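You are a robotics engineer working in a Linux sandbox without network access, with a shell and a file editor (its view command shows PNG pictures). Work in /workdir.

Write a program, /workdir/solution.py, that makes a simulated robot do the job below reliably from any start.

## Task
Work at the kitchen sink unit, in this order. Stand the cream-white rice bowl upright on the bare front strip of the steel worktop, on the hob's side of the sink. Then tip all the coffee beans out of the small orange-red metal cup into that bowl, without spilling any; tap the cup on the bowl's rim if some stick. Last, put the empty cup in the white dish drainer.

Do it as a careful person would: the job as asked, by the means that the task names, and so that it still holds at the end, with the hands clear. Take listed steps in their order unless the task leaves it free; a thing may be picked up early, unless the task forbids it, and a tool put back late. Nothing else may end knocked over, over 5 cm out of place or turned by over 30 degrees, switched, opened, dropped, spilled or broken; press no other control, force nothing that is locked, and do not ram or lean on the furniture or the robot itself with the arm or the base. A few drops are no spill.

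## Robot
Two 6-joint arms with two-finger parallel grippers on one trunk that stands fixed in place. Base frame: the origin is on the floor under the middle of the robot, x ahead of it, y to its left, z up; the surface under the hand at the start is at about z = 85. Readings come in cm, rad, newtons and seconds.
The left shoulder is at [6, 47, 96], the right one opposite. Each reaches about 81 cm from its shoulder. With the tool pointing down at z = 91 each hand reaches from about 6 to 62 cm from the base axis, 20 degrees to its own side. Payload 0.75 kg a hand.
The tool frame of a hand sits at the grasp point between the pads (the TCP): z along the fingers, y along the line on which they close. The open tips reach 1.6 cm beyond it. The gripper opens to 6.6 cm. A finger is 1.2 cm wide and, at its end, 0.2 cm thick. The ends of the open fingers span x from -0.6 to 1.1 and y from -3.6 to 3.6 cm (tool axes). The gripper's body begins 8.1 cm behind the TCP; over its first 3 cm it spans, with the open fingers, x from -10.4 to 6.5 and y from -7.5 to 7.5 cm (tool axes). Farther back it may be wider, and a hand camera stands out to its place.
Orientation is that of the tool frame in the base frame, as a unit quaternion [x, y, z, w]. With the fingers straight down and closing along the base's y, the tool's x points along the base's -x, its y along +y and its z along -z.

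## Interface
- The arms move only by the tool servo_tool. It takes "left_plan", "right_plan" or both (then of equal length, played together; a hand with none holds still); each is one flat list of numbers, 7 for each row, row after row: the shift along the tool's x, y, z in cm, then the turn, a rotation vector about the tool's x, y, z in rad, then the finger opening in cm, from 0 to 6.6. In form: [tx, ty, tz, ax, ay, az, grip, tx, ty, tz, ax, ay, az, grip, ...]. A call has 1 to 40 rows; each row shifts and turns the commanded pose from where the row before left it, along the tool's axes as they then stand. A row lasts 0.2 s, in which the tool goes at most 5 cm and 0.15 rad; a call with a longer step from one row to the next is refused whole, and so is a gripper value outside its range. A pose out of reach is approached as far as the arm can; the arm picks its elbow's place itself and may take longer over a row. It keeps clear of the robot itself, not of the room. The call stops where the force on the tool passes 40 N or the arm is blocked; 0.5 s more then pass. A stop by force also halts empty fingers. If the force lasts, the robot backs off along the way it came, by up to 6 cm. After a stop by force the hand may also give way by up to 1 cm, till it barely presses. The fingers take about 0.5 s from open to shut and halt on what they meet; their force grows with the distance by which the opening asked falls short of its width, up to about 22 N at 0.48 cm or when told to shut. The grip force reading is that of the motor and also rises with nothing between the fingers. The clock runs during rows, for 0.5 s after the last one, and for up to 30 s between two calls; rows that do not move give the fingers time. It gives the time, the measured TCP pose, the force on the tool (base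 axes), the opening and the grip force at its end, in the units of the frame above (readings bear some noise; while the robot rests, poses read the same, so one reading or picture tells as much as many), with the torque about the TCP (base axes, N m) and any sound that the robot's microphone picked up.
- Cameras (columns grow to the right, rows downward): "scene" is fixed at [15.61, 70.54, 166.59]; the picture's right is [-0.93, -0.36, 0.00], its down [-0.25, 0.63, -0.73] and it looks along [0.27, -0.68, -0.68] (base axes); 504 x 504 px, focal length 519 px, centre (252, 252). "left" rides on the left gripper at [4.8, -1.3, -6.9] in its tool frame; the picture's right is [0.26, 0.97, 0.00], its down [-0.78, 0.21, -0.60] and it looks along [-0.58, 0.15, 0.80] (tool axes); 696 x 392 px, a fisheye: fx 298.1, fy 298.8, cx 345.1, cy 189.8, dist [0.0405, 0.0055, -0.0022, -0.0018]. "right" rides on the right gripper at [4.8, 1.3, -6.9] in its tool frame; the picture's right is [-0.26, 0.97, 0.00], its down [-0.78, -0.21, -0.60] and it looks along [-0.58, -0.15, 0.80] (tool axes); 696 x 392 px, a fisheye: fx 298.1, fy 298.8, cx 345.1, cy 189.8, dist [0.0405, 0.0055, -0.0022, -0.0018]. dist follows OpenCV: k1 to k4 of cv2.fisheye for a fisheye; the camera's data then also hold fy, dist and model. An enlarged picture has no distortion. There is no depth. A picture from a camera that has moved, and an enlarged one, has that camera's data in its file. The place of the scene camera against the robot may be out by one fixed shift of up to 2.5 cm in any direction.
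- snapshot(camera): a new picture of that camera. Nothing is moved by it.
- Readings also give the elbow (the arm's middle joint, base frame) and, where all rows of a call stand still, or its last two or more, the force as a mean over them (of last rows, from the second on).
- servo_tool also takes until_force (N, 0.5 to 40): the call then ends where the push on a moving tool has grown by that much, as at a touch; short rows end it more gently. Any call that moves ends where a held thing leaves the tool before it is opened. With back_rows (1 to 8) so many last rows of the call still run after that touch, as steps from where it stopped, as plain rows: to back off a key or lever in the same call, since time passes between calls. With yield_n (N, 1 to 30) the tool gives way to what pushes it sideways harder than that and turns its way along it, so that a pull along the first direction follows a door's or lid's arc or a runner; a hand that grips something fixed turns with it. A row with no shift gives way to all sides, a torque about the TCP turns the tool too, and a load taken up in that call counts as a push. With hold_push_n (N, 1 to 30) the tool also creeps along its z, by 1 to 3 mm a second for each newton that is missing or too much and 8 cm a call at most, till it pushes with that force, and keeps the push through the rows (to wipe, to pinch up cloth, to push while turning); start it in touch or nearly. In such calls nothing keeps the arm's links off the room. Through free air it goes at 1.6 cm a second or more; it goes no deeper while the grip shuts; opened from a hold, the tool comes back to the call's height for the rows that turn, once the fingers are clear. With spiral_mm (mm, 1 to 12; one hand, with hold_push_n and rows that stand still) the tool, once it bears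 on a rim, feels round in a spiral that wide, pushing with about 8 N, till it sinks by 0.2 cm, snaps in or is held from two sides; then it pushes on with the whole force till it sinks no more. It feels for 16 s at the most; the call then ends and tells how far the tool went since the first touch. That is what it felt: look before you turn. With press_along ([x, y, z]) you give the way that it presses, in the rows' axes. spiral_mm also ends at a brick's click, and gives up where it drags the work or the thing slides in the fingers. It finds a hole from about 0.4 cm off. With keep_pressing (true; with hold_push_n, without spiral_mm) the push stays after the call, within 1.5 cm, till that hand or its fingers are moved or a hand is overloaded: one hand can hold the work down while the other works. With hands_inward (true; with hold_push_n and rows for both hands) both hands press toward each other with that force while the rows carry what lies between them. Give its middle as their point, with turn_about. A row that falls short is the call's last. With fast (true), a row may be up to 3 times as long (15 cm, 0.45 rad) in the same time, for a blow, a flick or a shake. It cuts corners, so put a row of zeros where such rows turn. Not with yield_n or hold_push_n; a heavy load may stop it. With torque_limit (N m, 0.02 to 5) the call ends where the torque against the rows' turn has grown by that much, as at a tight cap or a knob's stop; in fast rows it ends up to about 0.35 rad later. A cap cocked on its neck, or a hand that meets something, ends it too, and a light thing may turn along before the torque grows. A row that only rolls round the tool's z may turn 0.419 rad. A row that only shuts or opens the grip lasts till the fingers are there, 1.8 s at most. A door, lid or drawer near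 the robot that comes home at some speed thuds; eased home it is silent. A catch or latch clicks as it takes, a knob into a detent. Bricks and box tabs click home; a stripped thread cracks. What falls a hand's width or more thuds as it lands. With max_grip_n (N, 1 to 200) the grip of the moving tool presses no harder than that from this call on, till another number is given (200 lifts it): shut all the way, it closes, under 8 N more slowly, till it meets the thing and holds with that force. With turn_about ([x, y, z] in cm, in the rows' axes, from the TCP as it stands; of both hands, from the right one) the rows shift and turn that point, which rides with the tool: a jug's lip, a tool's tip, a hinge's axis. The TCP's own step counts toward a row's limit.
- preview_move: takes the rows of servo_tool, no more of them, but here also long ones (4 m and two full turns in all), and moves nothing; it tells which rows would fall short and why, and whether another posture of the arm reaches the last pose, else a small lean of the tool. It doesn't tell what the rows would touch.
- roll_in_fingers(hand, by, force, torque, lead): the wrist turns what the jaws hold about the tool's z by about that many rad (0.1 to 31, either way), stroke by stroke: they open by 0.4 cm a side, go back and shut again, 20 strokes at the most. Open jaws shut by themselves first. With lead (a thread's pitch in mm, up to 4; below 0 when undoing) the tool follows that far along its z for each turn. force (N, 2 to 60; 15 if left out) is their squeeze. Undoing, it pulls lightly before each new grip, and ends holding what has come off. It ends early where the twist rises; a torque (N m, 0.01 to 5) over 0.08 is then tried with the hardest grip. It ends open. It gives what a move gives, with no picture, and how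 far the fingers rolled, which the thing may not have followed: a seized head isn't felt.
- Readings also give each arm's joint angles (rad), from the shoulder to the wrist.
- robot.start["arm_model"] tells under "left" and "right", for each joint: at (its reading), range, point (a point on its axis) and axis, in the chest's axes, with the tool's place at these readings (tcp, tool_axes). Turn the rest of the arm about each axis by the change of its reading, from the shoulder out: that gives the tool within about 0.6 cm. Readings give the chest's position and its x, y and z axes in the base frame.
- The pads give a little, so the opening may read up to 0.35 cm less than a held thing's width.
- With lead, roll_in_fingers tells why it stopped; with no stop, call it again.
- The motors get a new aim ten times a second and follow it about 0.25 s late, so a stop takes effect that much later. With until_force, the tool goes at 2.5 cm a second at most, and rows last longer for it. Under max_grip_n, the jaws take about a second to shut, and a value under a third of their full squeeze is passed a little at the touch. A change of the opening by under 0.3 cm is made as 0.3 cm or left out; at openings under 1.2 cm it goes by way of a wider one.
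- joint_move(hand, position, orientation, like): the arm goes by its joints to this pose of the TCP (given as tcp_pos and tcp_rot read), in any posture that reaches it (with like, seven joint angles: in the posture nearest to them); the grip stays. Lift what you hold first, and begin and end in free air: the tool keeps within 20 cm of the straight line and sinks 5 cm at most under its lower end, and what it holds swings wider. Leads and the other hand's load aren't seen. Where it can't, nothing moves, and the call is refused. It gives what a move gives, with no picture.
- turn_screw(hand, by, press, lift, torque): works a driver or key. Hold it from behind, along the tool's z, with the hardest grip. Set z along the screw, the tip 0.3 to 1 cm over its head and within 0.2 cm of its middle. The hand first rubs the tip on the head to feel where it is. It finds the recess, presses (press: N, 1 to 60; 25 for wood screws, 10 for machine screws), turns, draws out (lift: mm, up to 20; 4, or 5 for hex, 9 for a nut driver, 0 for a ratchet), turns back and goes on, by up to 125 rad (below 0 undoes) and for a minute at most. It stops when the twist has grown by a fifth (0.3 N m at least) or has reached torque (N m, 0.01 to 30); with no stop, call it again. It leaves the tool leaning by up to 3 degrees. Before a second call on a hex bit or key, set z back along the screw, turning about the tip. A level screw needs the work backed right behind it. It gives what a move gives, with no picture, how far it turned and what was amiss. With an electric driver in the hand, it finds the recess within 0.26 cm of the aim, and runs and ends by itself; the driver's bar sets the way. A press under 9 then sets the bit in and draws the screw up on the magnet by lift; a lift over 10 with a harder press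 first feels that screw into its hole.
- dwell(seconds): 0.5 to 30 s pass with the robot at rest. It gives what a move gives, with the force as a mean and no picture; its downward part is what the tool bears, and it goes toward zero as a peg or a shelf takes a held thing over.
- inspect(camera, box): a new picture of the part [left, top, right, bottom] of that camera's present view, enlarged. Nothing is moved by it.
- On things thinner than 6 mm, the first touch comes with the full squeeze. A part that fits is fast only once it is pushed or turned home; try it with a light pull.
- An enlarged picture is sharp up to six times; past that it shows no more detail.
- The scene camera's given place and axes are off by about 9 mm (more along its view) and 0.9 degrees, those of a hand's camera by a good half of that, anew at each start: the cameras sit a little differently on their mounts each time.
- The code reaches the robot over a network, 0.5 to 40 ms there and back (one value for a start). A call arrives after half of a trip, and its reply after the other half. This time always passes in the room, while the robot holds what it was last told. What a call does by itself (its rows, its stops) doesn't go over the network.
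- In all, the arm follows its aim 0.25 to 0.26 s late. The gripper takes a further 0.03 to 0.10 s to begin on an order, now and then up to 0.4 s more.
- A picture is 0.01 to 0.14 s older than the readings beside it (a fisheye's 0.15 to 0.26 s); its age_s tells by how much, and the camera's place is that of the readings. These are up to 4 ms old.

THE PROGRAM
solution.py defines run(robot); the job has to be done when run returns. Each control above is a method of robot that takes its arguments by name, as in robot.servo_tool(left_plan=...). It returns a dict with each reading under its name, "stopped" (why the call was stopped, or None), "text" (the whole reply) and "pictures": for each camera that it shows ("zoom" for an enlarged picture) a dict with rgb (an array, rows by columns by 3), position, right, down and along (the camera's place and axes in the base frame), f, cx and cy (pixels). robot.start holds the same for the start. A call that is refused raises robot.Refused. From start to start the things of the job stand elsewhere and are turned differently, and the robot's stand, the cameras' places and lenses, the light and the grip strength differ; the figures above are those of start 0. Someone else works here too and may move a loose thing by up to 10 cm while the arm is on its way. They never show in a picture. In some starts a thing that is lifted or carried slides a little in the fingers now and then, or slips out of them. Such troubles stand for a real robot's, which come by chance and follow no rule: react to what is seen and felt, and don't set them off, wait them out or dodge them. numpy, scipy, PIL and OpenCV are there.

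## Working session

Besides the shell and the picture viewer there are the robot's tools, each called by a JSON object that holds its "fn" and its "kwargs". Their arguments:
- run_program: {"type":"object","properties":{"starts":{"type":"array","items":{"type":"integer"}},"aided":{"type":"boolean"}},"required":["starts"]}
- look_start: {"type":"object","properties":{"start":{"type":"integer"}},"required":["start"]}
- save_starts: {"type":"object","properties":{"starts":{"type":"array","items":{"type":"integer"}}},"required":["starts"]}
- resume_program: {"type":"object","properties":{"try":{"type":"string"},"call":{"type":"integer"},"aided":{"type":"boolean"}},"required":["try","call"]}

Start 0 reads:
t: 0.0
left_tcp_pos: [30.04, 47.06, 116.24]
left_tcp_rot: [0.0, 1.0, 0.0, -0.004]
left_wrist_force: [-0.8, -0.2, -0.5]
left_ft_torque: [-0.03, -0.05, 0.02]
left_finger_gap: 6.6
left_grasp_force: 0.1
left_joint angles: [-0.002, -0.332, 0.0, 1.566, 0.0, 1.915, -0.003]
left_elbow: [1.91, 47.0, 126.3]
right_tcp_pos: [29.14, -20.24, 116.6]
right_tcp_rot: [0.0, 1.0, -0.004, -0.003]
right_wrist_force: [0.7, -2.0, -0.2]
right_ft_torque: [0.01, 0.0, 0.03]
right_finger_gap: 6.6
right_grasp_force: 0.1
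right_joint angles: [0.859, 0.058, 0.0, 1.14, 0.0, 1.955, 0.857]
right_elbow: [11.0, -41.19, 125.6]
chest position: [0.01, 0.01, 96.0]
chest axes: [[1.0, 0.0, 0.0], [0.0, 1.0, 0.0], [0.0, 0.0, 1.0]]
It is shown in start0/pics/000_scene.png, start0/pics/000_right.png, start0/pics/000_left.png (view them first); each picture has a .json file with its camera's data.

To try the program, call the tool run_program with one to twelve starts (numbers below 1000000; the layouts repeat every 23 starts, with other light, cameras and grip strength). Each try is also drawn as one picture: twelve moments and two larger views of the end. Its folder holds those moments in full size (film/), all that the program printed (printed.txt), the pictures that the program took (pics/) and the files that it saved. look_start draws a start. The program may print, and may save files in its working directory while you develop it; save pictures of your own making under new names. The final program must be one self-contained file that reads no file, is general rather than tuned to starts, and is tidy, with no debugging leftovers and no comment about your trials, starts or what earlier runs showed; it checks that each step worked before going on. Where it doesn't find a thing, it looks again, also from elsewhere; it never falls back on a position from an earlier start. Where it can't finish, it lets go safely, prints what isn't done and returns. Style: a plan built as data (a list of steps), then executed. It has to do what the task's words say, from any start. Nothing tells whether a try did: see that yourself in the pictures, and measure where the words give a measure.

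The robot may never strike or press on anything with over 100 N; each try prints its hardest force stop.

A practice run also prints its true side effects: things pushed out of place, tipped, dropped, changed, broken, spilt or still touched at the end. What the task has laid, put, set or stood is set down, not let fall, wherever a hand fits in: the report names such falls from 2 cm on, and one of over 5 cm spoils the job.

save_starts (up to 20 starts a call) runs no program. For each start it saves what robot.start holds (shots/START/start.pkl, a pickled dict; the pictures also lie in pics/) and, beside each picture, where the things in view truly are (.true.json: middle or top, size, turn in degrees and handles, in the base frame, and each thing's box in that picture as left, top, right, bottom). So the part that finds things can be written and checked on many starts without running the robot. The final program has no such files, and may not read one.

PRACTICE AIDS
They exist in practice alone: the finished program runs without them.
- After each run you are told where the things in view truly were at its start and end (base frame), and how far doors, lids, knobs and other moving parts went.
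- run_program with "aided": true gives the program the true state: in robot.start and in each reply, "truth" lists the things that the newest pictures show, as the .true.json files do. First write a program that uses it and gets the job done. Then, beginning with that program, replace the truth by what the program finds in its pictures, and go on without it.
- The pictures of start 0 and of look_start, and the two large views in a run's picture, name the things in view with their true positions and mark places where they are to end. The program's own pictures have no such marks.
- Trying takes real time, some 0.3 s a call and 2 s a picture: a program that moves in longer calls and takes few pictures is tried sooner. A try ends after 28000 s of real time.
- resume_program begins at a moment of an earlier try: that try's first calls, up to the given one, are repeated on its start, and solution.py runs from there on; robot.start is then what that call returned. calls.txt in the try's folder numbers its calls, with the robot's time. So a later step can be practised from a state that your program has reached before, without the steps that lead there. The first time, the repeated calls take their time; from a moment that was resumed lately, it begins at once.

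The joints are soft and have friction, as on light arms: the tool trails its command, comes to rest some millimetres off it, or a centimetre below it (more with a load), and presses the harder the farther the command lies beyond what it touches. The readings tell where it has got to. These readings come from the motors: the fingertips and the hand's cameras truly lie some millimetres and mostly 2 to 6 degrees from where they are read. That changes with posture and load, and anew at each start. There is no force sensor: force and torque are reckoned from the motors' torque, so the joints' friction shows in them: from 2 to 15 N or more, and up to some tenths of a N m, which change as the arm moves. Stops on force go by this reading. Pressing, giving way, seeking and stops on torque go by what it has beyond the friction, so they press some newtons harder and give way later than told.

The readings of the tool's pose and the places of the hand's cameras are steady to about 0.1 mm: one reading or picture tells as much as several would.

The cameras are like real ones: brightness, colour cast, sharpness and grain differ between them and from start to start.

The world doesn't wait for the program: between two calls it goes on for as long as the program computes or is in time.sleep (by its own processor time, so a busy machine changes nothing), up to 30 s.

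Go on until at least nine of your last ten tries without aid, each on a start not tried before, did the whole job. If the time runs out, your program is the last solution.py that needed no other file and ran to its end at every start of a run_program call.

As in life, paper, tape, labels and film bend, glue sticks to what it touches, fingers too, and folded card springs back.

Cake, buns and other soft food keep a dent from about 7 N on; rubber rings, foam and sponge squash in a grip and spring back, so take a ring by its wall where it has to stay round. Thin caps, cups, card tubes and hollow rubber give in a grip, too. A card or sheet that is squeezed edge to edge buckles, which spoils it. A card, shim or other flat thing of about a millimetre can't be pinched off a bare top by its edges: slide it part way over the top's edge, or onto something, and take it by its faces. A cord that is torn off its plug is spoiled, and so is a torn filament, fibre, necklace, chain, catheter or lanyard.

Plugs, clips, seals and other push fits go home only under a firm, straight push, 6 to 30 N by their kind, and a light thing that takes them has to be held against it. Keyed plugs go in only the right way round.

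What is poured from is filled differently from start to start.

```bash
cd /workdir; ls -laR . | head -50; cat start0/pics/*.json; nproc; free -g; python3 -c "import cv2, scipy, numpy; print(cv2.__version__, scipy.__version__, numpy.__version__)"
```

```text
.:
total 16
drwxr-xr-x  4 agent agent 4096 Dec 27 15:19 .
drwxr-xr-x 22 root  root  4096 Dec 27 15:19 ..
drwxr-xr-x  2 agent agent 4096 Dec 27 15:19 pics
drwxr-xr-x  3 agent agent 4096 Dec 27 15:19 start0

./pics:
total 8
drwxr-xr-x 2 agent agent 4096 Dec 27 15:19 .
drwxr-xr-x 4 agent agent 4096 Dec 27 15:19 ..

./start0:
total 12
drwxr-xr-x 3 agent agent 4096 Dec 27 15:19 .
drwxr-xr-x 4 agent agent 4096 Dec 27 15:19 ..
drwxr-xr-x 2 agent agent 4096 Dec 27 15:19 pics

./start0/pics:
total 1288
drwxr-xr-x 2 agent agent   4096 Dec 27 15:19 .
drwxr-xr-x 3 agent agent   4096 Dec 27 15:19 ..
-rw-r--r-- 1 agent agent    271 Jan  1  1970 000_left.json
-rw-r--r-- 1 agent agent 436334 Jan  1  1970 000_left.png
-rw-r--r-- 1 agent agent    273 Jan  1  1970 000_right.json
-rw-r--r-- 1 agent agent 414438 Jan  1  1970 000_right.png
-rw-r--r-- 1 agent agent    196 Jan  1  1970 000_scene.json
-rw-r--r-- 1 agent agent 441119 Jan  1  1970 000_scene.png
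{"position": [25.44, 45.76, 123.2], "right": [-0.2568, 0.9665, 0.0015], "down": [0.7796, 0.2062, 0.5914], "along": [0.5713, 0.153, -0.8064], "f": 298.1, "cx": 345.1, "cy": 189.8, "fy": 298.8, "dist": [0.0405, 0.0055, -0.0022, -0.0018], "model": "fisheye", "age_s": 0.228}{"position": [24.42, -18.91, 123.5], "right": [0.2549, 0.967, -0.0094], "down": [0.7794, -0.1997, 0.594], "along": [0.5724, -0.1587, -0.8045], "f": 298.1, "cx": 345.1, "cy": 189.8, "fy": 298.8, "dist": [0.0405, 0.0055, -0.0022, -0.0018], "model": "fisheye", "age_s": 0.193}{"position": [15.61, 70.54, 166.59], "right": [-0.9323, -0.3616, 0.0], "down": [-0.246, 0.6341, -0.7331], "along": [0.2651, -0.6834, -0.6802], "f": 519.0, "cx": 252.0, "cy": 252.0, "age_s": 0.037}2
               total        used        free      shared  buff/cache   available
Mem:               3           0           3           0           0           3
Swap:              0           0           0
4.12.0 1.16.1 2.3.5
```

View /workdir/start0/pics/000_scene.png

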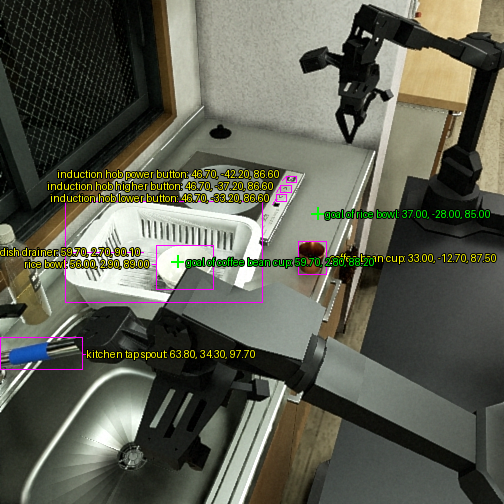

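View /workdir/start0/pics/000_right.png

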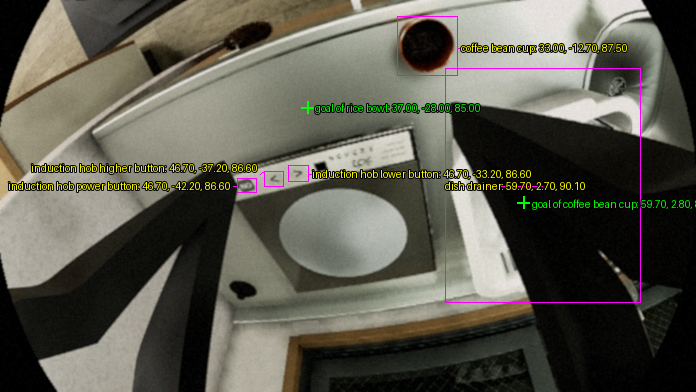

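View /workdir/start0/pics/000_left.png

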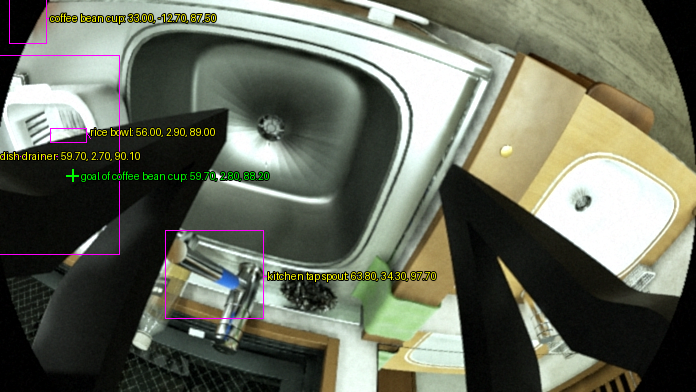

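{"fn": "save_starts", "kwargs": {"starts": [0,1,2,3,4,5,6,7,8,9,10,11,12,13,14,15,16,17,18,19]}}

```text
shots/0: start.pkl, pics/000_scene.true.json, pics/000_right.true.json, pics/000_left.true.json
shots/1: start.pkl, pics/000_scene.true.json, pics/000_right.true.json, pics/000_left.true.json
shots/2: start.pkl, pics/000_scene.true.json, pics/000_right.true.json, pics/000_left.true.json
shots/3: start.pkl, pics/000_scene.true.json, pics/000_right.true.json, pics/000_left.true.json
shots/4: start.pkl, pics/000_scene.true.json, pics/000_right.true.json, pics/000_left.true.json
shots/5: start.pkl, pics/000_scene.true.json, pics/000_right.true.json, pics/000_left.true.json
shots/6: start.pkl, pics/000_scene.true.json, pics/000_right.true.json, pics/000_left.true.json
shots/7: start.pkl, pics/000_scene.true.json, pics/000_right.true.json, pics/000_left.true.json
shots/8: start.pkl, pics/000_scene.true.json, pics/000_right.true.json, pics/000_left.true.json
shots/9: start.pkl, pics/000_scene.true.json, pics/000_right.true.json, pics/000_left.true.json
shots/10: start.pkl, pics/000_scene.true.json, pics/000_right.true.json, pics/000_left.true.json
shots/11: start.pkl, pics/000_scene.true.json, pics/000_right.true.json, pics/000_left.true.json
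shots/12: start.pkl, pics/000_scene.true.json, pics/000_right.true.json, pics/000_left.true.json
shots/13: start.pkl, pics/000_scene.true.json, pics/000_right.true.json, pics/000_left.true.json
shots/14: start.pkl, pics/000_scene.true.json, pics/000_right.true.json, pics/000_left.true.json
shots/15: start.pkl, pics/000_scene.true.json, pics/000_right.true.json, pics/000_left.true.json
shots/16: start.pkl, pics/000_scene.true.json, pics/000_right.true.json, pics/000_left.true.json
shots/17: start.pkl, pics/000_scene.true.json, pics/000_right.true.json, pics/000_left.true.json
shots/18: start.pkl, pics/000_scene.true.json, pics/000_right.true.json, pics/000_left.true.json
shots/19: start.pkl, pics/000_scene.true.json, pics/000_right.true.json, pics/000_left.true.json
```

{"fn": "look_start", "kwargs": {"start": 1}}

```text
t: 0.0
left_tcp_pos: [27.42, 9.68, 116.49]
left_tcp_rot: [0.0, 1.0, 0.005, -0.003]
left_wrist_force: [0.2, 0.1, 0.6]
left_ft_torque: [0.05, -0.02, 0.02]
left_finger_gap: 6.59
left_grasp_force: 0.1
left_joint angles: [1.051, 0.415, 0.0, 0.616, 0.0, 2.122, 1.049]
left_elbow: [14.72, 31.81, 121.0]
right_tcp_pos: [30.14, -18.63, 116.58]
right_tcp_rot: [0.0, 1.0, -0.003, -0.004]
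right_wrist_force: [0.5, -0.2, -0.7]
right_ft_torque: [0.01, 0.04, 0.03]
right_finger_gap: 6.59
right_grasp_force: 0.1
right_joint angles: [0.866, 0.129, 0.0, 1.045, 0.002, 1.977, 0.864]
right_elbow: [12.29, -39.6, 125.01]
chest position: [0.01, -0.01, 95.99]
chest axes: [[1.0, 0.0, 0.0], [0.0, 1.0, 0.0], [0.0, 0.0, 1.0]]
pictures: runs/002_start1/pics/000_scene.png, runs/002_start1/pics/000_right.png, runs/002_start1/pics/000_left.png
```

```bash
cd /workdir; ls shots/0/pics; cat shots/0/pics/*.true.json; python3 -c "
import pickle
d=pickle.load(open('shots/0/start.pkl','rb'))
for k,v in d.items():
    if k=='pictures':
        for c,p in v.items(): print(c,{a:(b if a!='rgb' else b.shape) for a,b in p.items()})
    else: print(k,repr(v))
"
```

```text
000_left.json
000_left.png
000_left.true.json
000_right.json
000_right.png
000_right.true.json
000_scene.json
000_scene.png
000_scene.true.json
{"time_s": 0.0, "things": [{"name": "rice bowl", "centre": [56.0, 2.9, 89.0], "size": [11.6, 11.6, 5.9], "yaw": 0.0, "tilt": 1, "foot_top_z": [85.9, 92.1], "box": [50, 128, 86, 142]}, {"name": "steel worktop", "top": [37.0, -28.0, 85.0], "size": [11.6, 72.0], "yaw": 0.0}, {"name": "coffee bean cup", "centre": [33.0, -12.7, 87.5], "size": [6.0, 5.7, 5.0], "yaw": -54.0, "tilt": 0, "foot_top_z": [85.0, 90.0], "box": [9, -9, 46, 43]}, {"name": "dish drainer", "centre": [59.7, 2.7, 90.1], "size": [37.4, 25.0, 8.9], "yaw": 8.0, "tilt": 1, "foot_top_z": [85.4, 94.9], "box": [-4, 55, 119, 254]}, {"name": "induction hob lower button", "centre": [46.7, -33.2, 86.6], "handles": [[46.7, -33.2, 86.7]], "moves": "slides", "axis": [0.0, 0.0, -1.0], "now": -0.0, "shut_open": [0.0, 0.2]}, {"name": "induction hob higher button", "centre": [46.7, -37.2, 86.6], "handles": [[46.7, -37.2, 86.7]], "moves":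 "slides", "axis": [0.0, 0.0, -1.0], "now": -0.0, "shut_open": [0.0, 0.2]}, {"name": "kitchen tap spout", "centre": [63.8, 34.3, 97.7], "handles": [[59.8, 33.8, 100.0]], "moves": "turns", "axis": [0.0, 0.0, 1.0], "pivot": [79.2, 36.5, 85.0], "now": 0.0, "shut_open": [-35.0, 35.0], "box": [165, 230, 263, 318]}, {"name": "induction hob power button", "centre": [46.7, -42.2, 86.6], "handles": [[46.7, -42.2, 86.7]], "moves": "slides", "axis": [0.0, 0.0, -1.0], "now": -0.0, "shut_open": [0.0, 0.2]}]}{"time_s": 0.0, "things": [{"name": "rice bowl", "centre": [56.0, 2.9, 89.0], "size": [11.6, 11.6, 5.9], "yaw": 0.0, "tilt": 1, "foot_top_z": [85.9, 92.1]}, {"name": "steel worktop", "top": [37.0, -28.0, 85.0], "size": [11.6, 72.0], "yaw": 0.0}, {"name": "coffee bean cup", "centre": [33.0, -12.7, 87.5], "size": [6.0, 5.7, 5.0], "yaw": -54.0, "tilt": 0, "foot_top_z": [85.0, 90.0], "box": [397, 16, 457, 75]}, {"name": "dish drainer", "centre": [59.7, 2.7, 90.1], "size": [37.4, 25.0, 8.9], "yaw": 8.0, "tilt": 1, "foot_top_z": [85.4, 94.9], "box": [445, 68, 640, 302]}, {"name": "induction hob lower button", "centre": [46.7, -33.2, 86.6], "handles": [[46.7, -33.2, 86.7]], "moves": "slides", "axis": [0.0, 0.0, -1.0], "now": -0.0, "shut_open": [0.0, 0.2], "box": [288, 165, 308, 181]}, {"name": "induction hob higher button", "centre": [46.7, -37.2, 86.6], "handles": [[46.7, -37.2, 86.7]], "moves": "slides", "axis": [0.0, 0.0, -1.0], "now": -0.0, "shut_open": [0.0, 0.2], "box": [264, 171, 283, 186]}, {"name": "kitchen tap spout", "centre": [63.8, 34.3, 97.7], "handles": [[59.8, 33.8, 100.0]], "moves": "turns", "axis": [0.0, 0.0, 1.0], "pivot": [79.2, 36.5, 85.0], "now": 0.0, "shut_open": [-35.0, 35.0]}, {"name": "induction hob power button", "centre": [46.7, -42.2, 86.6], "handles": [[46.7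, -42.2, 86.7]], "moves": "slides", "axis": [0.0, 0.0, -1.0], "now": -0.0, "shut_open": [0.0, 0.2], "box": [237, 178, 256, 192]}]}{"time_s": 0.0, "things": [{"name": "rice bowl", "centre": [56.0, 2.9, 89.0], "size": [11.6, 11.6, 5.9], "yaw": 0.0, "tilt": 1, "foot_top_z": [85.9, 92.1], "box": [156, 245, 213, 289]}, {"name": "steel worktop", "top": [37.0, -28.0, 85.0], "size": [11.6, 72.0], "yaw": 0.0}, {"name": "coffee bean cup", "centre": [33.0, -12.7, 87.5], "size": [6.0, 5.7, 5.0], "yaw": -54.0, "tilt": 0, "foot_top_z": [85.0, 90.0], "box": [298, 241, 326, 274]}, {"name": "dish drainer", "centre": [59.7, 2.7, 90.1], "size": [37.4, 25.0, 8.9], "yaw": 8.0, "tilt": 1, "foot_top_z": [85.4, 94.9], "box": [65, 201, 262, 302]}, {"name": "induction hob lower button", "centre": [46.7, -33.2, 86.6], "handles": [[46.7, -33.2, 86.7]], "moves": "slides", "axis": [0.0, 0.0, -1.0], "now": -0.0, "shut_open": [0.0, 0.2], "box": [276, 194, 286, 201]}, {"name": "induction hob higher button", "centre": [46.7, -37.2, 86.6], "handles": [[46.7, -37.2, 86.7]], "moves": "slides", "axis": [0.0, 0.0, -1.0], "now": -0.0, "shut_open": [0.0, 0.2], "box": [280, 185, 291, 192]}, {"name": "kitchen tap spout", "centre": [63.8, 34.3, 97.7], "handles": [[59.8, 33.8, 100.0]], "moves": "turns", "axis": [0.0, 0.0, 1.0], "pivot": [79.2, 36.5, 85.0], "now": 0.0, "shut_open": [-35.0, 35.0], "box": [0, 337, 82, 369]}, {"name": "induction hob power button", "centre": [46.7, -42.2, 86.6], "handles": [[46.7, -42.2, 86.7]], "moves": "slides", "axis": [0.0, 0.0, -1.0], "now": -0.0, "shut_open": [0.0, 0.2], "box": [286, 176, 296, 182]}]}stopped None
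text 't: 0.0\nleft_tcp_pos: [30.04, 47.06, 116.24]\nleft_tcp_rot: [0.0, 1.0, 0.0, -0.004]\nleft_wrist_force: [-0.8, -0.2, -0.5]\nleft_ft_torque: [-0.03, -0.05, 0.02]\nleft_finger_gap: 6.6\nleft_grasp_force: 0.1\nleft_joint angles: [-0.002, -0.332, 0.0, 1.566, 0.0, 1.915, -0.003]\nleft_elbow: [1.91, 47.0, 126.3]\nright_tcp_pos: [29.14, -20.24, 116.6]\nright_tcp_rot: [0.0, 1.0, -0.004, -0.003]\nright_wrist_force: [0.7, -2.0, -0.2]\nright_ft_torque: [0.01, 0.0, 0.03]\nright_finger_gap: 6.6\nright_grasp_force: 0.1\nright_joint angles: [0.859, 0.058, 0.0, 1.14, 0.0, 1.955, 0.857]\nright_elbow: [11.0, -41.19, 125.6]\nchest position: [0.01, 0.01, 96.0]\nchest axes: [[1.0, 0.0, 0.0], [0.0, 1.0, 0.0], [0.0, 0.0, 1.0]]'
t 0.0
left_tcp_pos [30.04, 47.06, 116.24]
left_tcp_rot [0.0, 1.0, 0.0, -0.004]
left_wrist_force [-0.8, -0.2, -0.5]
left_ft_torque [-0.03, -0.05, 0.02]
left_finger_gap 6.6
left_grasp_force 0.1
left_joint angles [-0.002, -0.332, 0.0, 1.566, 0.0, 1.915, -0.003]
left_elbow [1.91, 47.0, 126.3]
right_tcp_pos [29.14, -20.24, 116.6]
right_tcp_rot [0.0, 1.0, -0.004, -0.003]
right_wrist_force [0.7, -2.0, -0.2]
right_ft_torque [0.01, 0.0, 0.03]
right_finger_gap 6.6
right_grasp_force 0.1
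right_joint angles [0.859, 0.058, 0.0, 1.14, 0.0, 1.955, 0.857]
right_elbow [11.0, -41.19, 125.6]
chest position [0.01, 0.01, 96.0]
chest axes [[1.0, 0.0, 0.0], [0.0, 1.0, 0.0], [0.0, 0.0, 1.0]]
scene {'position': array([ 15.61,  70.54, 166.59]), 'right': array([-0.9323, -0.3616,  0.    ]), 'down': array([-0.246 ,  0.6341, -0.7331]), 'along': array([ 0.2651, -0.6834, -0.6802]), 'f': 519.0, 'cx': 252.0, 'cy': 252.0, 'age_s': 0.037, 'rgb': (504, 504, 3)}
right {'position': array([ 24.42, -18.91, 123.5 ]), 'right': array([ 0.2549,  0.967 , -0.0094]), 'down': array([ 0.7794, -0.1997,  0.594 ]), 'along': array([ 0.5724, -0.1587, -0.8045]), 'f': 298.1, 'cx': 345.1, 'cy': 189.8, 'fy': 298.8, 'dist': array([ 0.0405,  0.0055, -0.0022, -0.0018]), 'model': 'fisheye', 'age_s': 0.193, 'rgb': (392, 696, 3)}
left {'position': array([ 25.44,  45.76, 123.2 ]), 'right': array([-0.2568,  0.9665,  0.0015]), 'down': array([0.7796, 0.2062, 0.5914]), 'along': array([ 0.5713,  0.153 , -0.8064]), 'f': 298.1, 'cx': 345.1, 'cy': 189.8, 'fy': 298.8, 'dist': array([ 0.0405,  0.0055, -0.0022, -0.0018]), 'model': 'fisheye', 'age_s': 0.228, 'rgb': (392, 696, 3)}
arm_model {'left': {'at': [-0.00227, -0.33109, 0.0, 1.56556, 0.0, 1.91498, -0.00332], 'range': [[-3.05433, 3.05433], [-1.81514, 1.22173], [0.0, 0.0], [0.03491, 3.10669], [-3.05433, 3.05433], [-1.8326, 2.19911], [-3.05433, 3.05433]], 'point': [[6.0, 47.0, -4.81], [6.0, 47.0, 0.0], [6.0, 47.0, 0.0], [1.88, 46.99, 30.31], [20.76, 47.03, 36.91], [30.2, 47.05, 40.21], [30.12, 47.05, 29.73]], 'axis': [[0.0, 0.0, -1.0], [-0.0022, 1.0, 0.0], [0.0, 0.0, 0.0], [-0.0022, 1.0, 0.0], [-0.944, -0.0021, -0.33], [-0.0022, 1.0, 0.0], [0.0078, 0.0, 1.0]], 'slides': [False, False, False, False, False, False, False], 'tcp': [30.05, 47.05, 20.23], 'tool_axes': [[-1.0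, 0.0003, 0.007], [0.0003, 1.0, 0.0], [-0.007, 0.0, -1.0]]}, 'right': {'at': [0.85853, 0.05725, 0.0, 1.13935, -0.00035, 1.95564, 0.85748], 'range': [[-3.05433, 3.05433], [-1.81514, 1.22173], [0.0, 0.0], [0.03491, 3.10669], [-3.05433, 3.05433], [-1.8326, 2.19911], [-3.05433, 3.05433]], 'point': [[6.0, -47.0, -4.8], [6.0, -47.0, 0.0], [6.0, -47.0, 0.0], [11.01, -41.2, 29.61], [23.17, -27.11, 36.92], [29.26, -20.07, 40.58], [29.19, -20.15, 30.1]], 'axis': [[0.0, 0.0, 1.0], [-0.7569, 0.6536, 0.0], [0.0, 0.0, 0.0], [-0.7569, 0.6536, 0.0], [0.6083, 0.7045, 0.3655], [-0.7568, 0.6536, -0.0003], [-0.0067, -0.0082, -0.9999]], 'slides': [False, False, False, False, False, False, False], 'tcp': [29.13, -20.23, 20.6], 'tool_axes': [[-1.0, 0.0, 0.0059], [-0.0001, 1.0, -0.0082], [-0.0059, -0.0082, -0.9999]]}}
```

{"fn": "save_starts", "kwargs": {"starts": [20,21,22]}}

```text
shots/20: start.pkl, pics/000_scene.true.json, pics/000_right.true.json, pics/000_left.true.json
shots/21: start.pkl, pics/000_scene.true.json, pics/000_right.true.json, pics/000_left.true.json
shots/22: start.pkl, pics/000_scene.true.json, pics/000_right.true.json, pics/000_left.true.json
```

View /workdir/runs/002_start1/pics/000_scene.png

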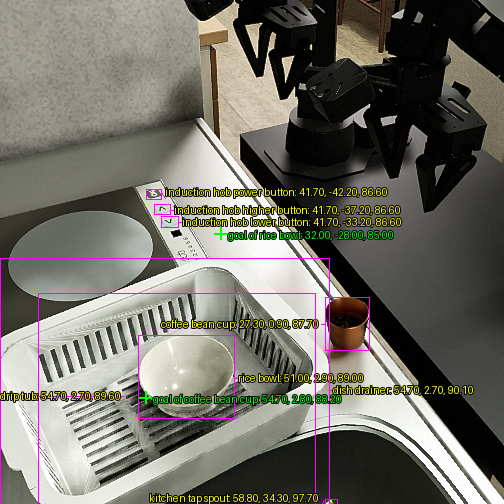

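```bash
cd /workdir; cat > tab.py <<'E'
import json,pickle,numpy as np
from PIL import Image, ImageDraw
for s in range(23):
    d=pickle.load(open(f'shots/{s}/start.pkl','rb'))
    th={}
    for c in ('scene','left','right'):
        for t in json.load(open(f'shots/{s}/pics/000_{c}.true.json'))['things']: th[t['name']]=t
    b=th.get('rice bowl',{});c=th.get('coffee bean cup',{});dr=th.get('dish drainer',{});w=th.get('steel worktop',{})
    print(s,'bowl',b.get('centre'),b.get('size'),b.get('tilt'),'cup',c.get('centre'),c.get('size'),c.get('yaw'),'dr',dr.get('centre'),dr.get('yaw'),dr.get('size'),'top',w.get('top'),w.get('size'),w.get('yaw'))
    print('     cam',d['pictures']['scene']['position'],d['pictures']['scene']['along'],d['pictures']['scene']['f'],d['pictures']['scene']['rgb'].shape,'L',d['left_tcp_pos'],'R',d['right_tcp_pos'], d['pictures']['right']['f'], d['chest position'], th.get('induction hob power button',{}).get('centre'))
print(set(th))
for k in range(3):
    im=Image.new('RGB',(504*4,504*2))
    for i in range(8):
        s=k*8+i
        if s<23:
            d=pickle.load(open(f'shots/{s}/start.pkl','rb'))
            p=Image.fromarray(d['pictures']['scene']['rgb']);ImageDraw.Draw(p).text((5,5),str(s),fill=(255,255,0))
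            im.paste(p,(504*(i%4),504*(i//4)))
    im.save(f'pics/sheet{k}.png')
E
python3 tab.py
```

```text
0 bowl [56.0, 2.9, 89.0] [11.6, 11.6, 5.9] 1 cup [33.0, -12.7, 87.5] [6.0, 5.7, 5.0] -54.0 dr [59.7, 2.7, 90.1] 8.0 [37.4, 25.0, 8.9] top [37.0, -28.0, 85.0] [11.6, 72.0] 0.0
     cam [ 15.61  70.54 166.59] [ 0.2651 -0.6834 -0.6802] 519.0 (504, 504, 3) L [30.04, 47.06, 116.24] R [29.14, -20.24, 116.6] 298.1 [0.01, 0.01, 96.0] [46.7, -42.2, 86.6]
1 bowl [51.0, 2.9, 89.0] [11.6, 11.6, 5.9] 1 cup [27.3, 0.9, 87.7] [6.0, 5.7, 5.0] 137.0 dr [54.7, 2.7, 90.1] 8.0 [37.4, 25.0, 8.9] top [32.0, -28.0, 85.0] [11.6, 72.0] 0.0
     cam [ 65.25  57.3  156.43] [-0.3238 -0.7083 -0.6273] 692.4 (504, 504, 3) L [27.42, 9.68, 116.49] R [30.14, -18.63, 116.58] 298.1 [0.01, -0.01, 95.99] [41.7, -42.2, 86.6]
2 bowl [51.0, -7.1, 89.0] [11.6, 11.6, 5.9] 1 cup [28.2, -4.4, 87.5] [6.0, 5.7, 5.0] 148.0 dr [54.7, -7.3, 90.1] 8.0 [37.4, 25.0, 8.9] top [32.0, -38.0, 85.0] [11.6, 72.0] 0.0
     cam [  2.81  68.07 168.01] [ 0.3244 -0.6819 -0.6556] 595.2 (504, 504, 3) L [30.02, 46.91, 116.33] R [27.99, -21.78, 116.58] 298.1 [-0.0, -0.02, 96.0] [41.7, -52.2, 86.6]
3 bowl [56.0, 2.9, 89.0] [11.6, 11.6, 5.9] 1 cup [33.8, -0.7, 87.5] [6.0, 5.7, 5.0] -176.0 dr [59.7, 2.7, 90.1] 8.0 [37.4, 25.0, 8.9] top [37.0, -28.0, 85.0] [11.6, 72.0] 0.0
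     cam [ 66.98  38.35 179.67] [-0.3071 -0.4442 -0.8416] 692.4 (504, 504, 3) L [27.0, 10.61, 116.53] R [25.78, -13.32, 116.51] 298.1 [-0.0, 0.0, 96.02] None
4 bowl [56.0, -2.1, 89.0] [11.6, 11.6, 5.9] 1 cup [33.6, -4.1, 87.5] [6.0, 5.7, 5.0] 123.0 dr [59.7, -2.3, 90.1] 8.0 [37.4, 25.0, 8.9] top [37.0, -33.0, 85.0] [11.6, 72.0] 0.0
     cam [ 37.65  76.5  165.86] [-0.0296 -0.8188 -0.5734] 692.4 (504, 504, 3) L [30.05, 46.99, 116.17] R [25.57, -13.75, 116.53] 298.1 [0.01, 0.0, 96.0] None
5 bowl [51.0, -2.1, 89.0] [11.6, 11.6, 5.9] 1 cup [27.0, -13.0, 87.7] [6.0, 5.7, 5.0] -117.0 dr [54.7, -2.3, 90.1] 8.0 [37.4, 25.0, 8.9] top [32.0, -33.0, 85.0] [11.6, 72.0] 0.0
     cam [ 16.38  65.65 175.84] [ 0.2183 -0.7044 -0.6754] 542.2 (504, 504, 3) L [30.04, 47.03, 116.63] R [30.01, -18.87, 116.6] 298.1 [0.0, -0.0, 96.0] [41.7, -47.2, 86.6]
6 bowl [56.0, -7.1, 89.0] [11.6, 11.6, 5.9] 1 cup [32.7, -1.5, 87.7] [6.0, 5.7, 5.0] -11.0 dr [59.7, -7.3, 90.1] 8.0 [37.4, 25.0, 8.9] top [37.0, -38.0, 85.0] [11.6, 72.0] 0.0
     cam [ 63.17  58.82 185.26] [-0.2916 -0.5352 -0.7928] 635.0 (504, 504, 3) L [30.01, 46.97, 116.24] R [30.21, -18.5, 116.55] 298.1 [-0.01, 0.01, 95.99] None
7 bowl [51.0, -2.1, 89.0] [11.6, 11.6, 5.9] 1 cup [26.9, -8.2, 87.8] [6.0, 5.7, 5.0] -113.0 dr [54.7, -2.3, 90.1] 8.0 [37.4, 25.0, 8.9] top [32.0, -33.0, 85.0] [11.6, 72.0] 0.0
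     cam [ 20.37  51.73 190.09] [ 0.1796 -0.577  -0.7968] 556.1 (504, 504, 3) L [30.08, 46.99, 118.61] R [30.09, -18.77, 118.93] 298.1 [0.01, 0.01, 95.98] [41.7, -47.2, 86.6]
8 bowl [56.0, 2.9, 89.0] [11.6, 11.6, 5.9] 1 cup [32.6, -16.5, 87.7] [6.0, 5.7, 5.0] -137.0 dr [59.7, 2.7, 90.1] 8.0 [37.4, 25.0, 8.9] top [37.0, -28.0, 85.0] [11.6, 72.0] 0.0
     cam [ 13.97  47.27 188.91] [ 0.2868 -0.5054 -0.8139] 536.8 (504, 504, 3) L [30.04, 47.03, 116.07] R [29.68, -19.39, 116.56] 298.1 [-0.01, 0.02, 95.99] [46.7, -42.2, 86.6]
9 bowl [56.0, -2.1, 89.0] [11.6, 11.6, 5.9] 1 cup [31.6, -4.0, 87.8] [6.0, 5.7, 5.0] 94.0 dr [59.7, -2.3, 90.1] 8.0 [37.4, 25.0, 8.9] top [37.0, -33.0, 85.0] [11.6, 72.0] 0.0
     cam [ 36.8  63.3 182.2] [-0.0309 -0.6943 -0.7191] 692.4 (504, 504, 3) L [30.04, 47.01, 116.32] R [29.56, -19.61, 116.6] 298.1 [0.01, 0.01, 96.0] [46.7, -47.2, 86.6]
10 bowl [51.0, 2.9, 89.0] [11.6, 11.6, 5.9] 1 cup [29.3, 6.6, 87.5] [6.0, 5.7, 5.0] -16.0 dr [54.7, 2.7, 90.1] 8.0 [37.4, 25.0, 8.9] top [32.0, -28.0, 85.0] [11.6, 72.0] 0.0
     cam [ 53.42  53.71 165.5 ] [-0.2785 -0.6334 -0.722 ] 621.2 (504, 504, 3) L [27.66, 8.83, 116.45] R [25.6, -13.63, 116.56] 298.1 [0.0, 0.0, 96.0] [41.7, -42.2, 86.6]
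11 bowl [56.0, 2.9, 89.0] [11.6, 11.6, 5.9] 1 cup [31.7, -5.5, 87.8] [6.0, 5.7, 5.0] 82.0 dr [59.7, 2.7, 90.1] 8.0 [37.4, 25.0, 8.9] top [37.0, -28.0, 85.0] [11.6, 72.0] 0.0
     cam [ 35.5   80.25 158.46] [-0.0113 -0.8539 -0.5203] 692.4 (504, 504, 3) L [30.03, 47.04, 116.27] R [25.28, -14.19, 116.56] 298.1 [0.01, 0.0, 96.02] None
12 bowl [51.0, 2.9, 89.0] [11.6, 11.6, 5.9] 1 cup [28.1, -7.5, 87.5] [6.0, 5.7, 5.0] 140.0 dr [54.7, 2.7, 90.1] 8.0 [37.4, 25.0, 8.9] top [32.0, -28.0, 85.0] [11.6, 72.0] 0.0
     cam [ -19.97 -120.99  174.36] [ 0.3407  0.8059 -0.4842] 692.4 (504, 504, 3) L [27.05, 10.53, 116.54] R [25.74, -13.46, 116.58] 298.1 [-0.0, 0.0, 96.01] [41.7, -42.2, 86.6]
13 bowl [51.0, 17.9, 89.0] [11.6, 11.6, 5.9] 1 cup [27.2, 19.8, 87.7] [6.0, 5.7, 5.0] 137.0 dr [54.7, 17.7, 90.1] 8.0 [37.4, 25.0, 8.9] top [32.0, -13.0, 85.0] [11.6, 72.0] 0.0
     cam [  0.45 -70.27 172.3 ] [ 0.2248  0.6441 -0.7312] 454.3 (504, 504, 3) L [26.98, 23.05, 116.7] R [29.3, -40.98, 115.81] 298.1 [-0.0, 0.01, 96.01] [41.7, -27.2, 86.6]
14 bowl [51.0, -2.1, 89.0] [11.6, 11.6, 5.9] 1 cup [27.8, -5.9, 87.7] [6.0, 5.7, 5.0] -127.0 dr [54.7, -2.3, 90.1] 8.0 [37.4, 25.0, 8.9] top [32.0, -33.0, 85.0] [11.6, 72.0] 0.0
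     cam [  9.03  61.59 177.27] [ 0.2606 -0.5775 -0.7737] 567.6 (504, 504, 3) L [30.01, 47.02, 116.39] R [28.78, -20.7, 116.67] 298.1 [-0.01, 0.01, 96.01] [41.7, -47.2, 86.6]
15 bowl [51.0, -2.1, 89.0] [11.6, 11.6, 5.9] 1 cup [26.9, -13.9, 87.8] [6.0, 5.7, 5.0] -76.0 dr [54.7, -2.3, 90.1] 8.0 [37.4, 25.0, 8.9] top [32.0, -33.0, 85.0] [11.6, 72.0] 0.0
     cam [ 34.59  65.03 180.32] [-0.0455 -0.7083 -0.7044] 692.4 (504, 504, 3) L [30.06, 46.97, 116.34] R [27.83, -22.02, 116.62] 298.1 [0.0, -0.0, 96.01] [41.7, -47.2, 86.6]
16 bowl [51.0, -2.1, 89.0] [11.6, 11.6, 5.9] 1 cup [28.1, -14.6, 87.5] [6.0, 5.7, 5.0] -8.0 dr [54.7, -2.3, 90.1] 8.0 [37.4, 25.0, 8.9] top [32.0, -33.0, 85.0] [11.6, 72.0] 0.0
     cam [ 33.99  73.49 169.8 ] [-0.0324 -0.7867 -0.6165] 692.4 (504, 504, 3) L [30.02, 47.01, 116.18] R [28.67, -20.83, 116.6] 298.1 [0.0, 0.0, 96.0] [41.7, -47.2, 86.6]
17 bowl [51.0, 2.9, 89.0] [11.6, 11.6, 5.9] 1 cup [28.7, 1.8, 87.5] [6.0, 5.7, 5.0] 71.0 dr [54.7, 2.7, 90.1] 8.0 [37.4, 25.0, 8.9] top [32.0, -28.0, 85.0] [11.6, 72.0] 0.0
     cam [ -2.17  45.15 163.02] [ 0.4669 -0.5892 -0.6595] 466.4 (504, 504, 3) L [26.56, 11.71, 116.58] R [25.71, -13.42, 116.58] 298.1 [0.01, 0.01, 95.98] [41.7, -42.2, 86.6]
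18 bowl [51.0, -7.1, 89.0] [11.6, 11.6, 5.9] 1 cup [27.2, -4.7, 87.7] [6.0, 5.7, 5.0] 86.0 dr [54.7, -7.3, 90.1] 8.0 [37.4, 25.0, 8.9] top [32.0, -38.0, 85.0] [11.6, 72.0] 0.0
     cam [ 20.42  71.98 169.95] [ 0.0806 -0.7945 -0.6019] 692.4 (504, 504, 3) L [30.06, 46.98, 115.85] R [27.34, -22.53, 116.68] 298.1 [-0.0, -0.01, 95.99] None
19 bowl [51.0, -2.1, 89.0] [11.6, 11.6, 5.9] 1 cup [26.8, -18.7, 87.8] [6.0, 5.7, 5.0] 86.0 dr [54.7, -2.3, 90.1] 8.0 [37.4, 25.0, 8.9] top [32.0, -33.0, 85.0] [11.6, 72.0] 0.0
     cam [ 47.51  71.61 171.75] [-0.1574 -0.7545 -0.6372] 692.4 (504, 504, 3) L [30.0, 47.03, 116.46] R [29.98, -18.99, 116.64] 298.1 [0.01, 0.0, 96.0] [41.7, -47.2, 86.6]
20 bowl [51.0, -7.1, 89.0] [11.6, 11.6, 5.9] 1 cup [27.4, -17.2, 87.7] [6.0, 5.7, 5.0] 9.0 dr [54.7, -7.3, 90.1] 8.0 [37.4, 25.0, 8.9] top [32.0, -38.0, 85.0] [11.6, 72.0] 0.0
     cam [ 51.7   75.77 166.04] [-0.184  -0.7452 -0.6409] 692.4 (504, 504, 3) L [30.05, 47.03, 115.83] R [27.29, -22.7, 119.08] 298.1 [-0.01, 0.01, 95.99] None
21 bowl [51.0, -2.1, 89.0] [11.6, 11.6, 5.9] 1 cup [29.1, -14.4, 87.5] [6.0, 5.7, 5.0] 95.0 dr [54.7, -2.3, 90.1] 8.0 [37.4, 25.0, 8.9] top [32.0, -33.0, 85.0] [11.6, 72.0] 0.0
     cam [ 22.36  69.91 172.96] [ 0.0819 -0.7521 -0.654 ] 692.4 (504, 504, 3) L [30.05, 47.0, 116.18] R [28.32, -21.3, 116.62] 298.1 [0.02, 0.01, 95.98] [41.7, -47.2, 86.6]
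22 bowl [56.0, 2.9, 89.0] [11.6, 11.6, 5.9] 1 cup [33.7, -15.5, 87.5] [6.0, 5.7, 5.0] 158.0 dr [59.7, 2.7, 90.1] 8.0 [37.4, 25.0, 8.9] top [37.0, -28.0, 85.0] [11.6, 72.0] 0.0
     cam [  4.25  60.94 172.06] [ 0.3576 -0.5846 -0.7283] 537.1 (504, 504, 3) L [30.06, 47.02, 116.34] R [28.36, -21.22, 116.63] 298.1 [-0.0, -0.01, 96.02] [46.7, -42.2, 86.6]
{'rice bowl', 'coffee bean cup', 'induction hob lower button', 'dish drainer', 'steel worktop', 'kitchen tap spout', 'induction hob higher button', 'induction hob power button'}
```

View /workdir/pics/sheet0.png

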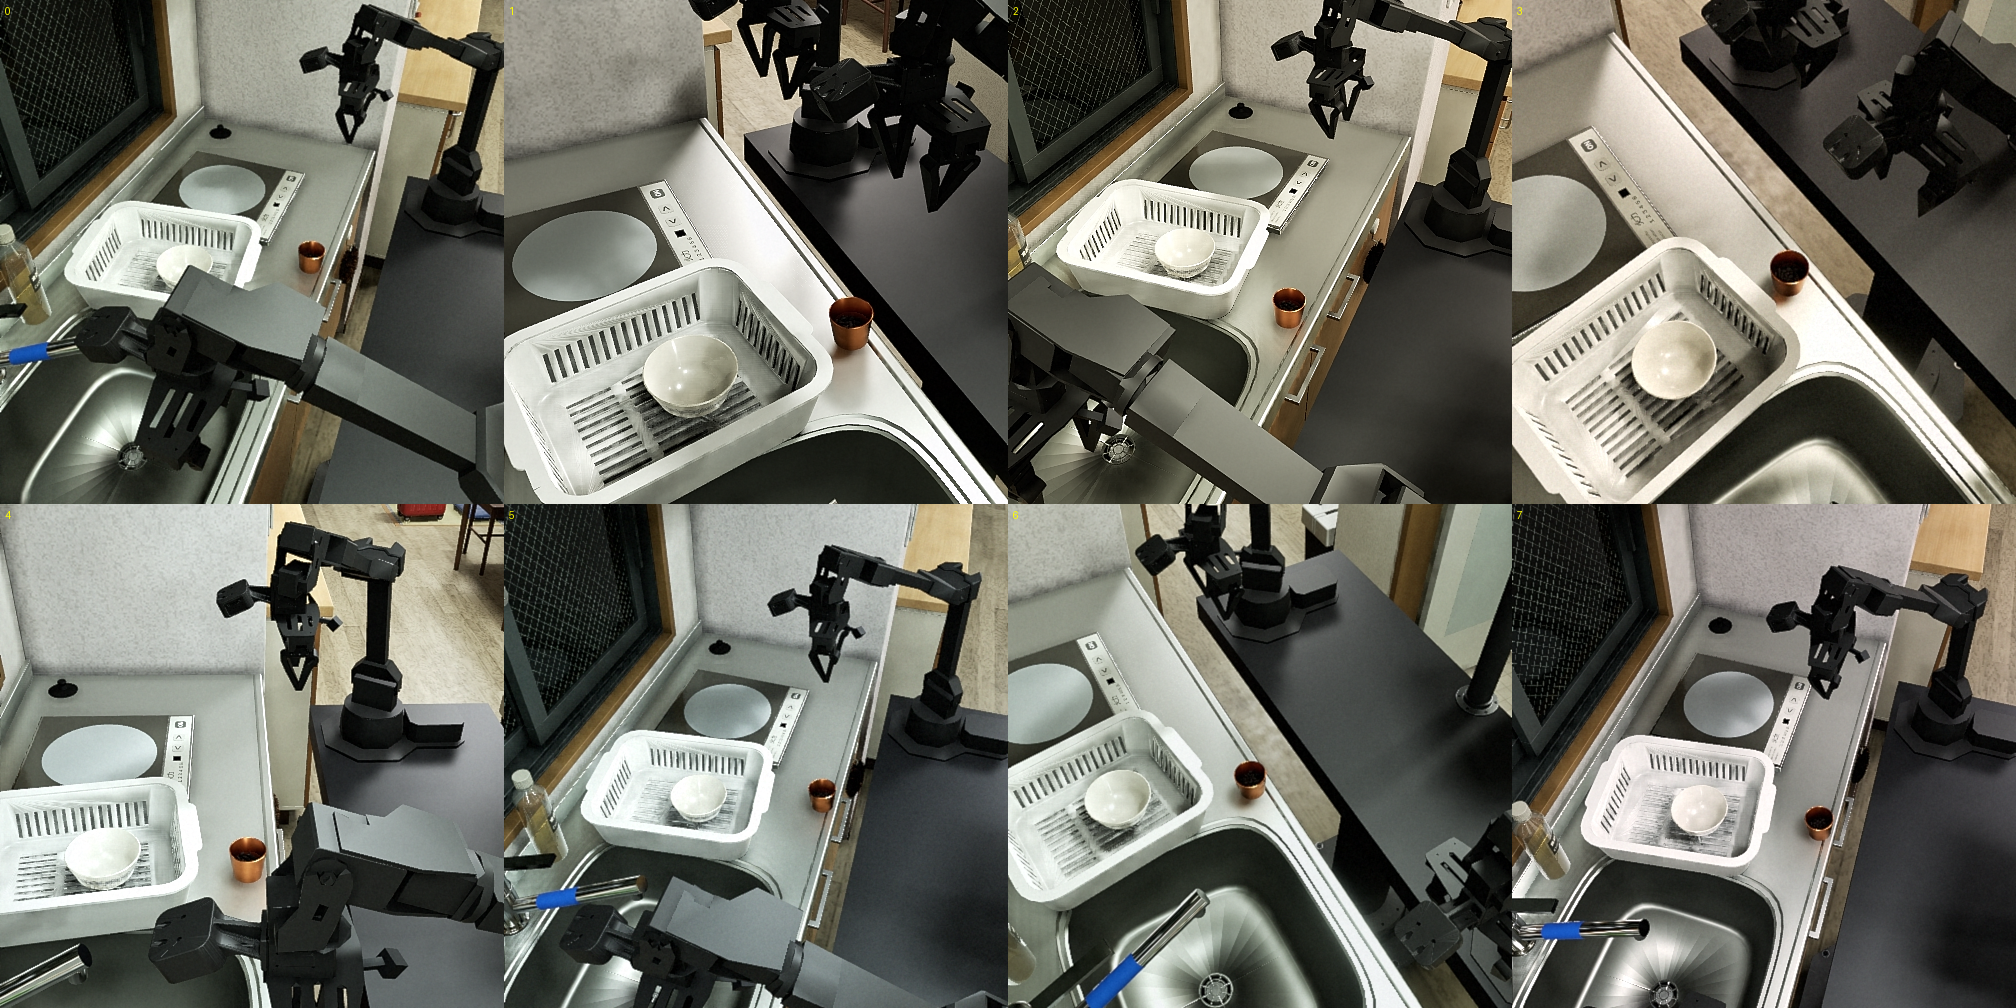

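View /workdir/pics/sheet1.png

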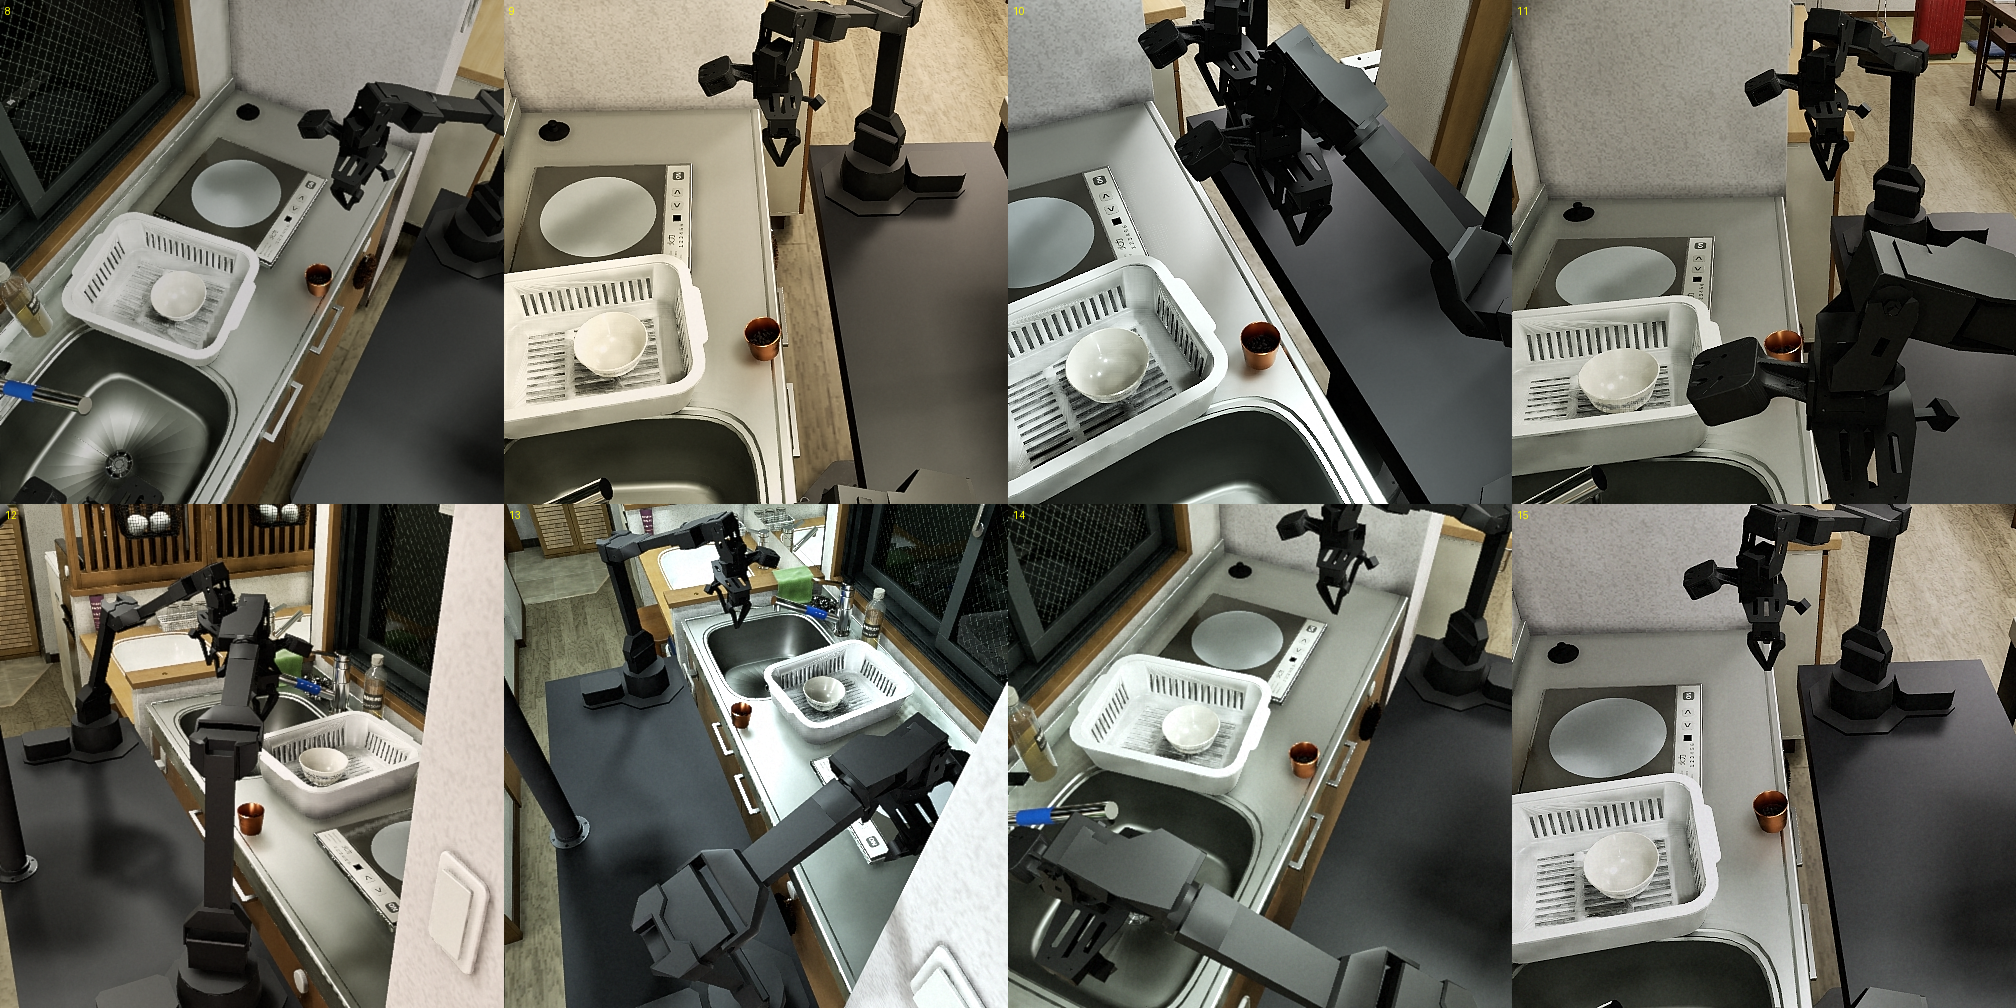

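```bash
cd /workdir; cat > sheet2.py <<'E'
import json,pickle,numpy as np
from PIL import Image, ImageDraw
im=Image.new('RGB',(696*3,392*4))
for i,s in enumerate([0,1,2,3,4,6,10,12,13,17,19,20]):
    d=pickle.load(open(f'shots/{s}/start.pkl','rb'))
    p=Image.fromarray(d['pictures']['right']['rgb']);ImageDraw.Draw(p).text((5,5),str(s),fill=(255,255,0))
    im.paste(p,(696*(i%3),392*(i//3)))
im.save('pics/sheet_r.png')
E
python3 sheet2.py
```

```text
(no output)
```

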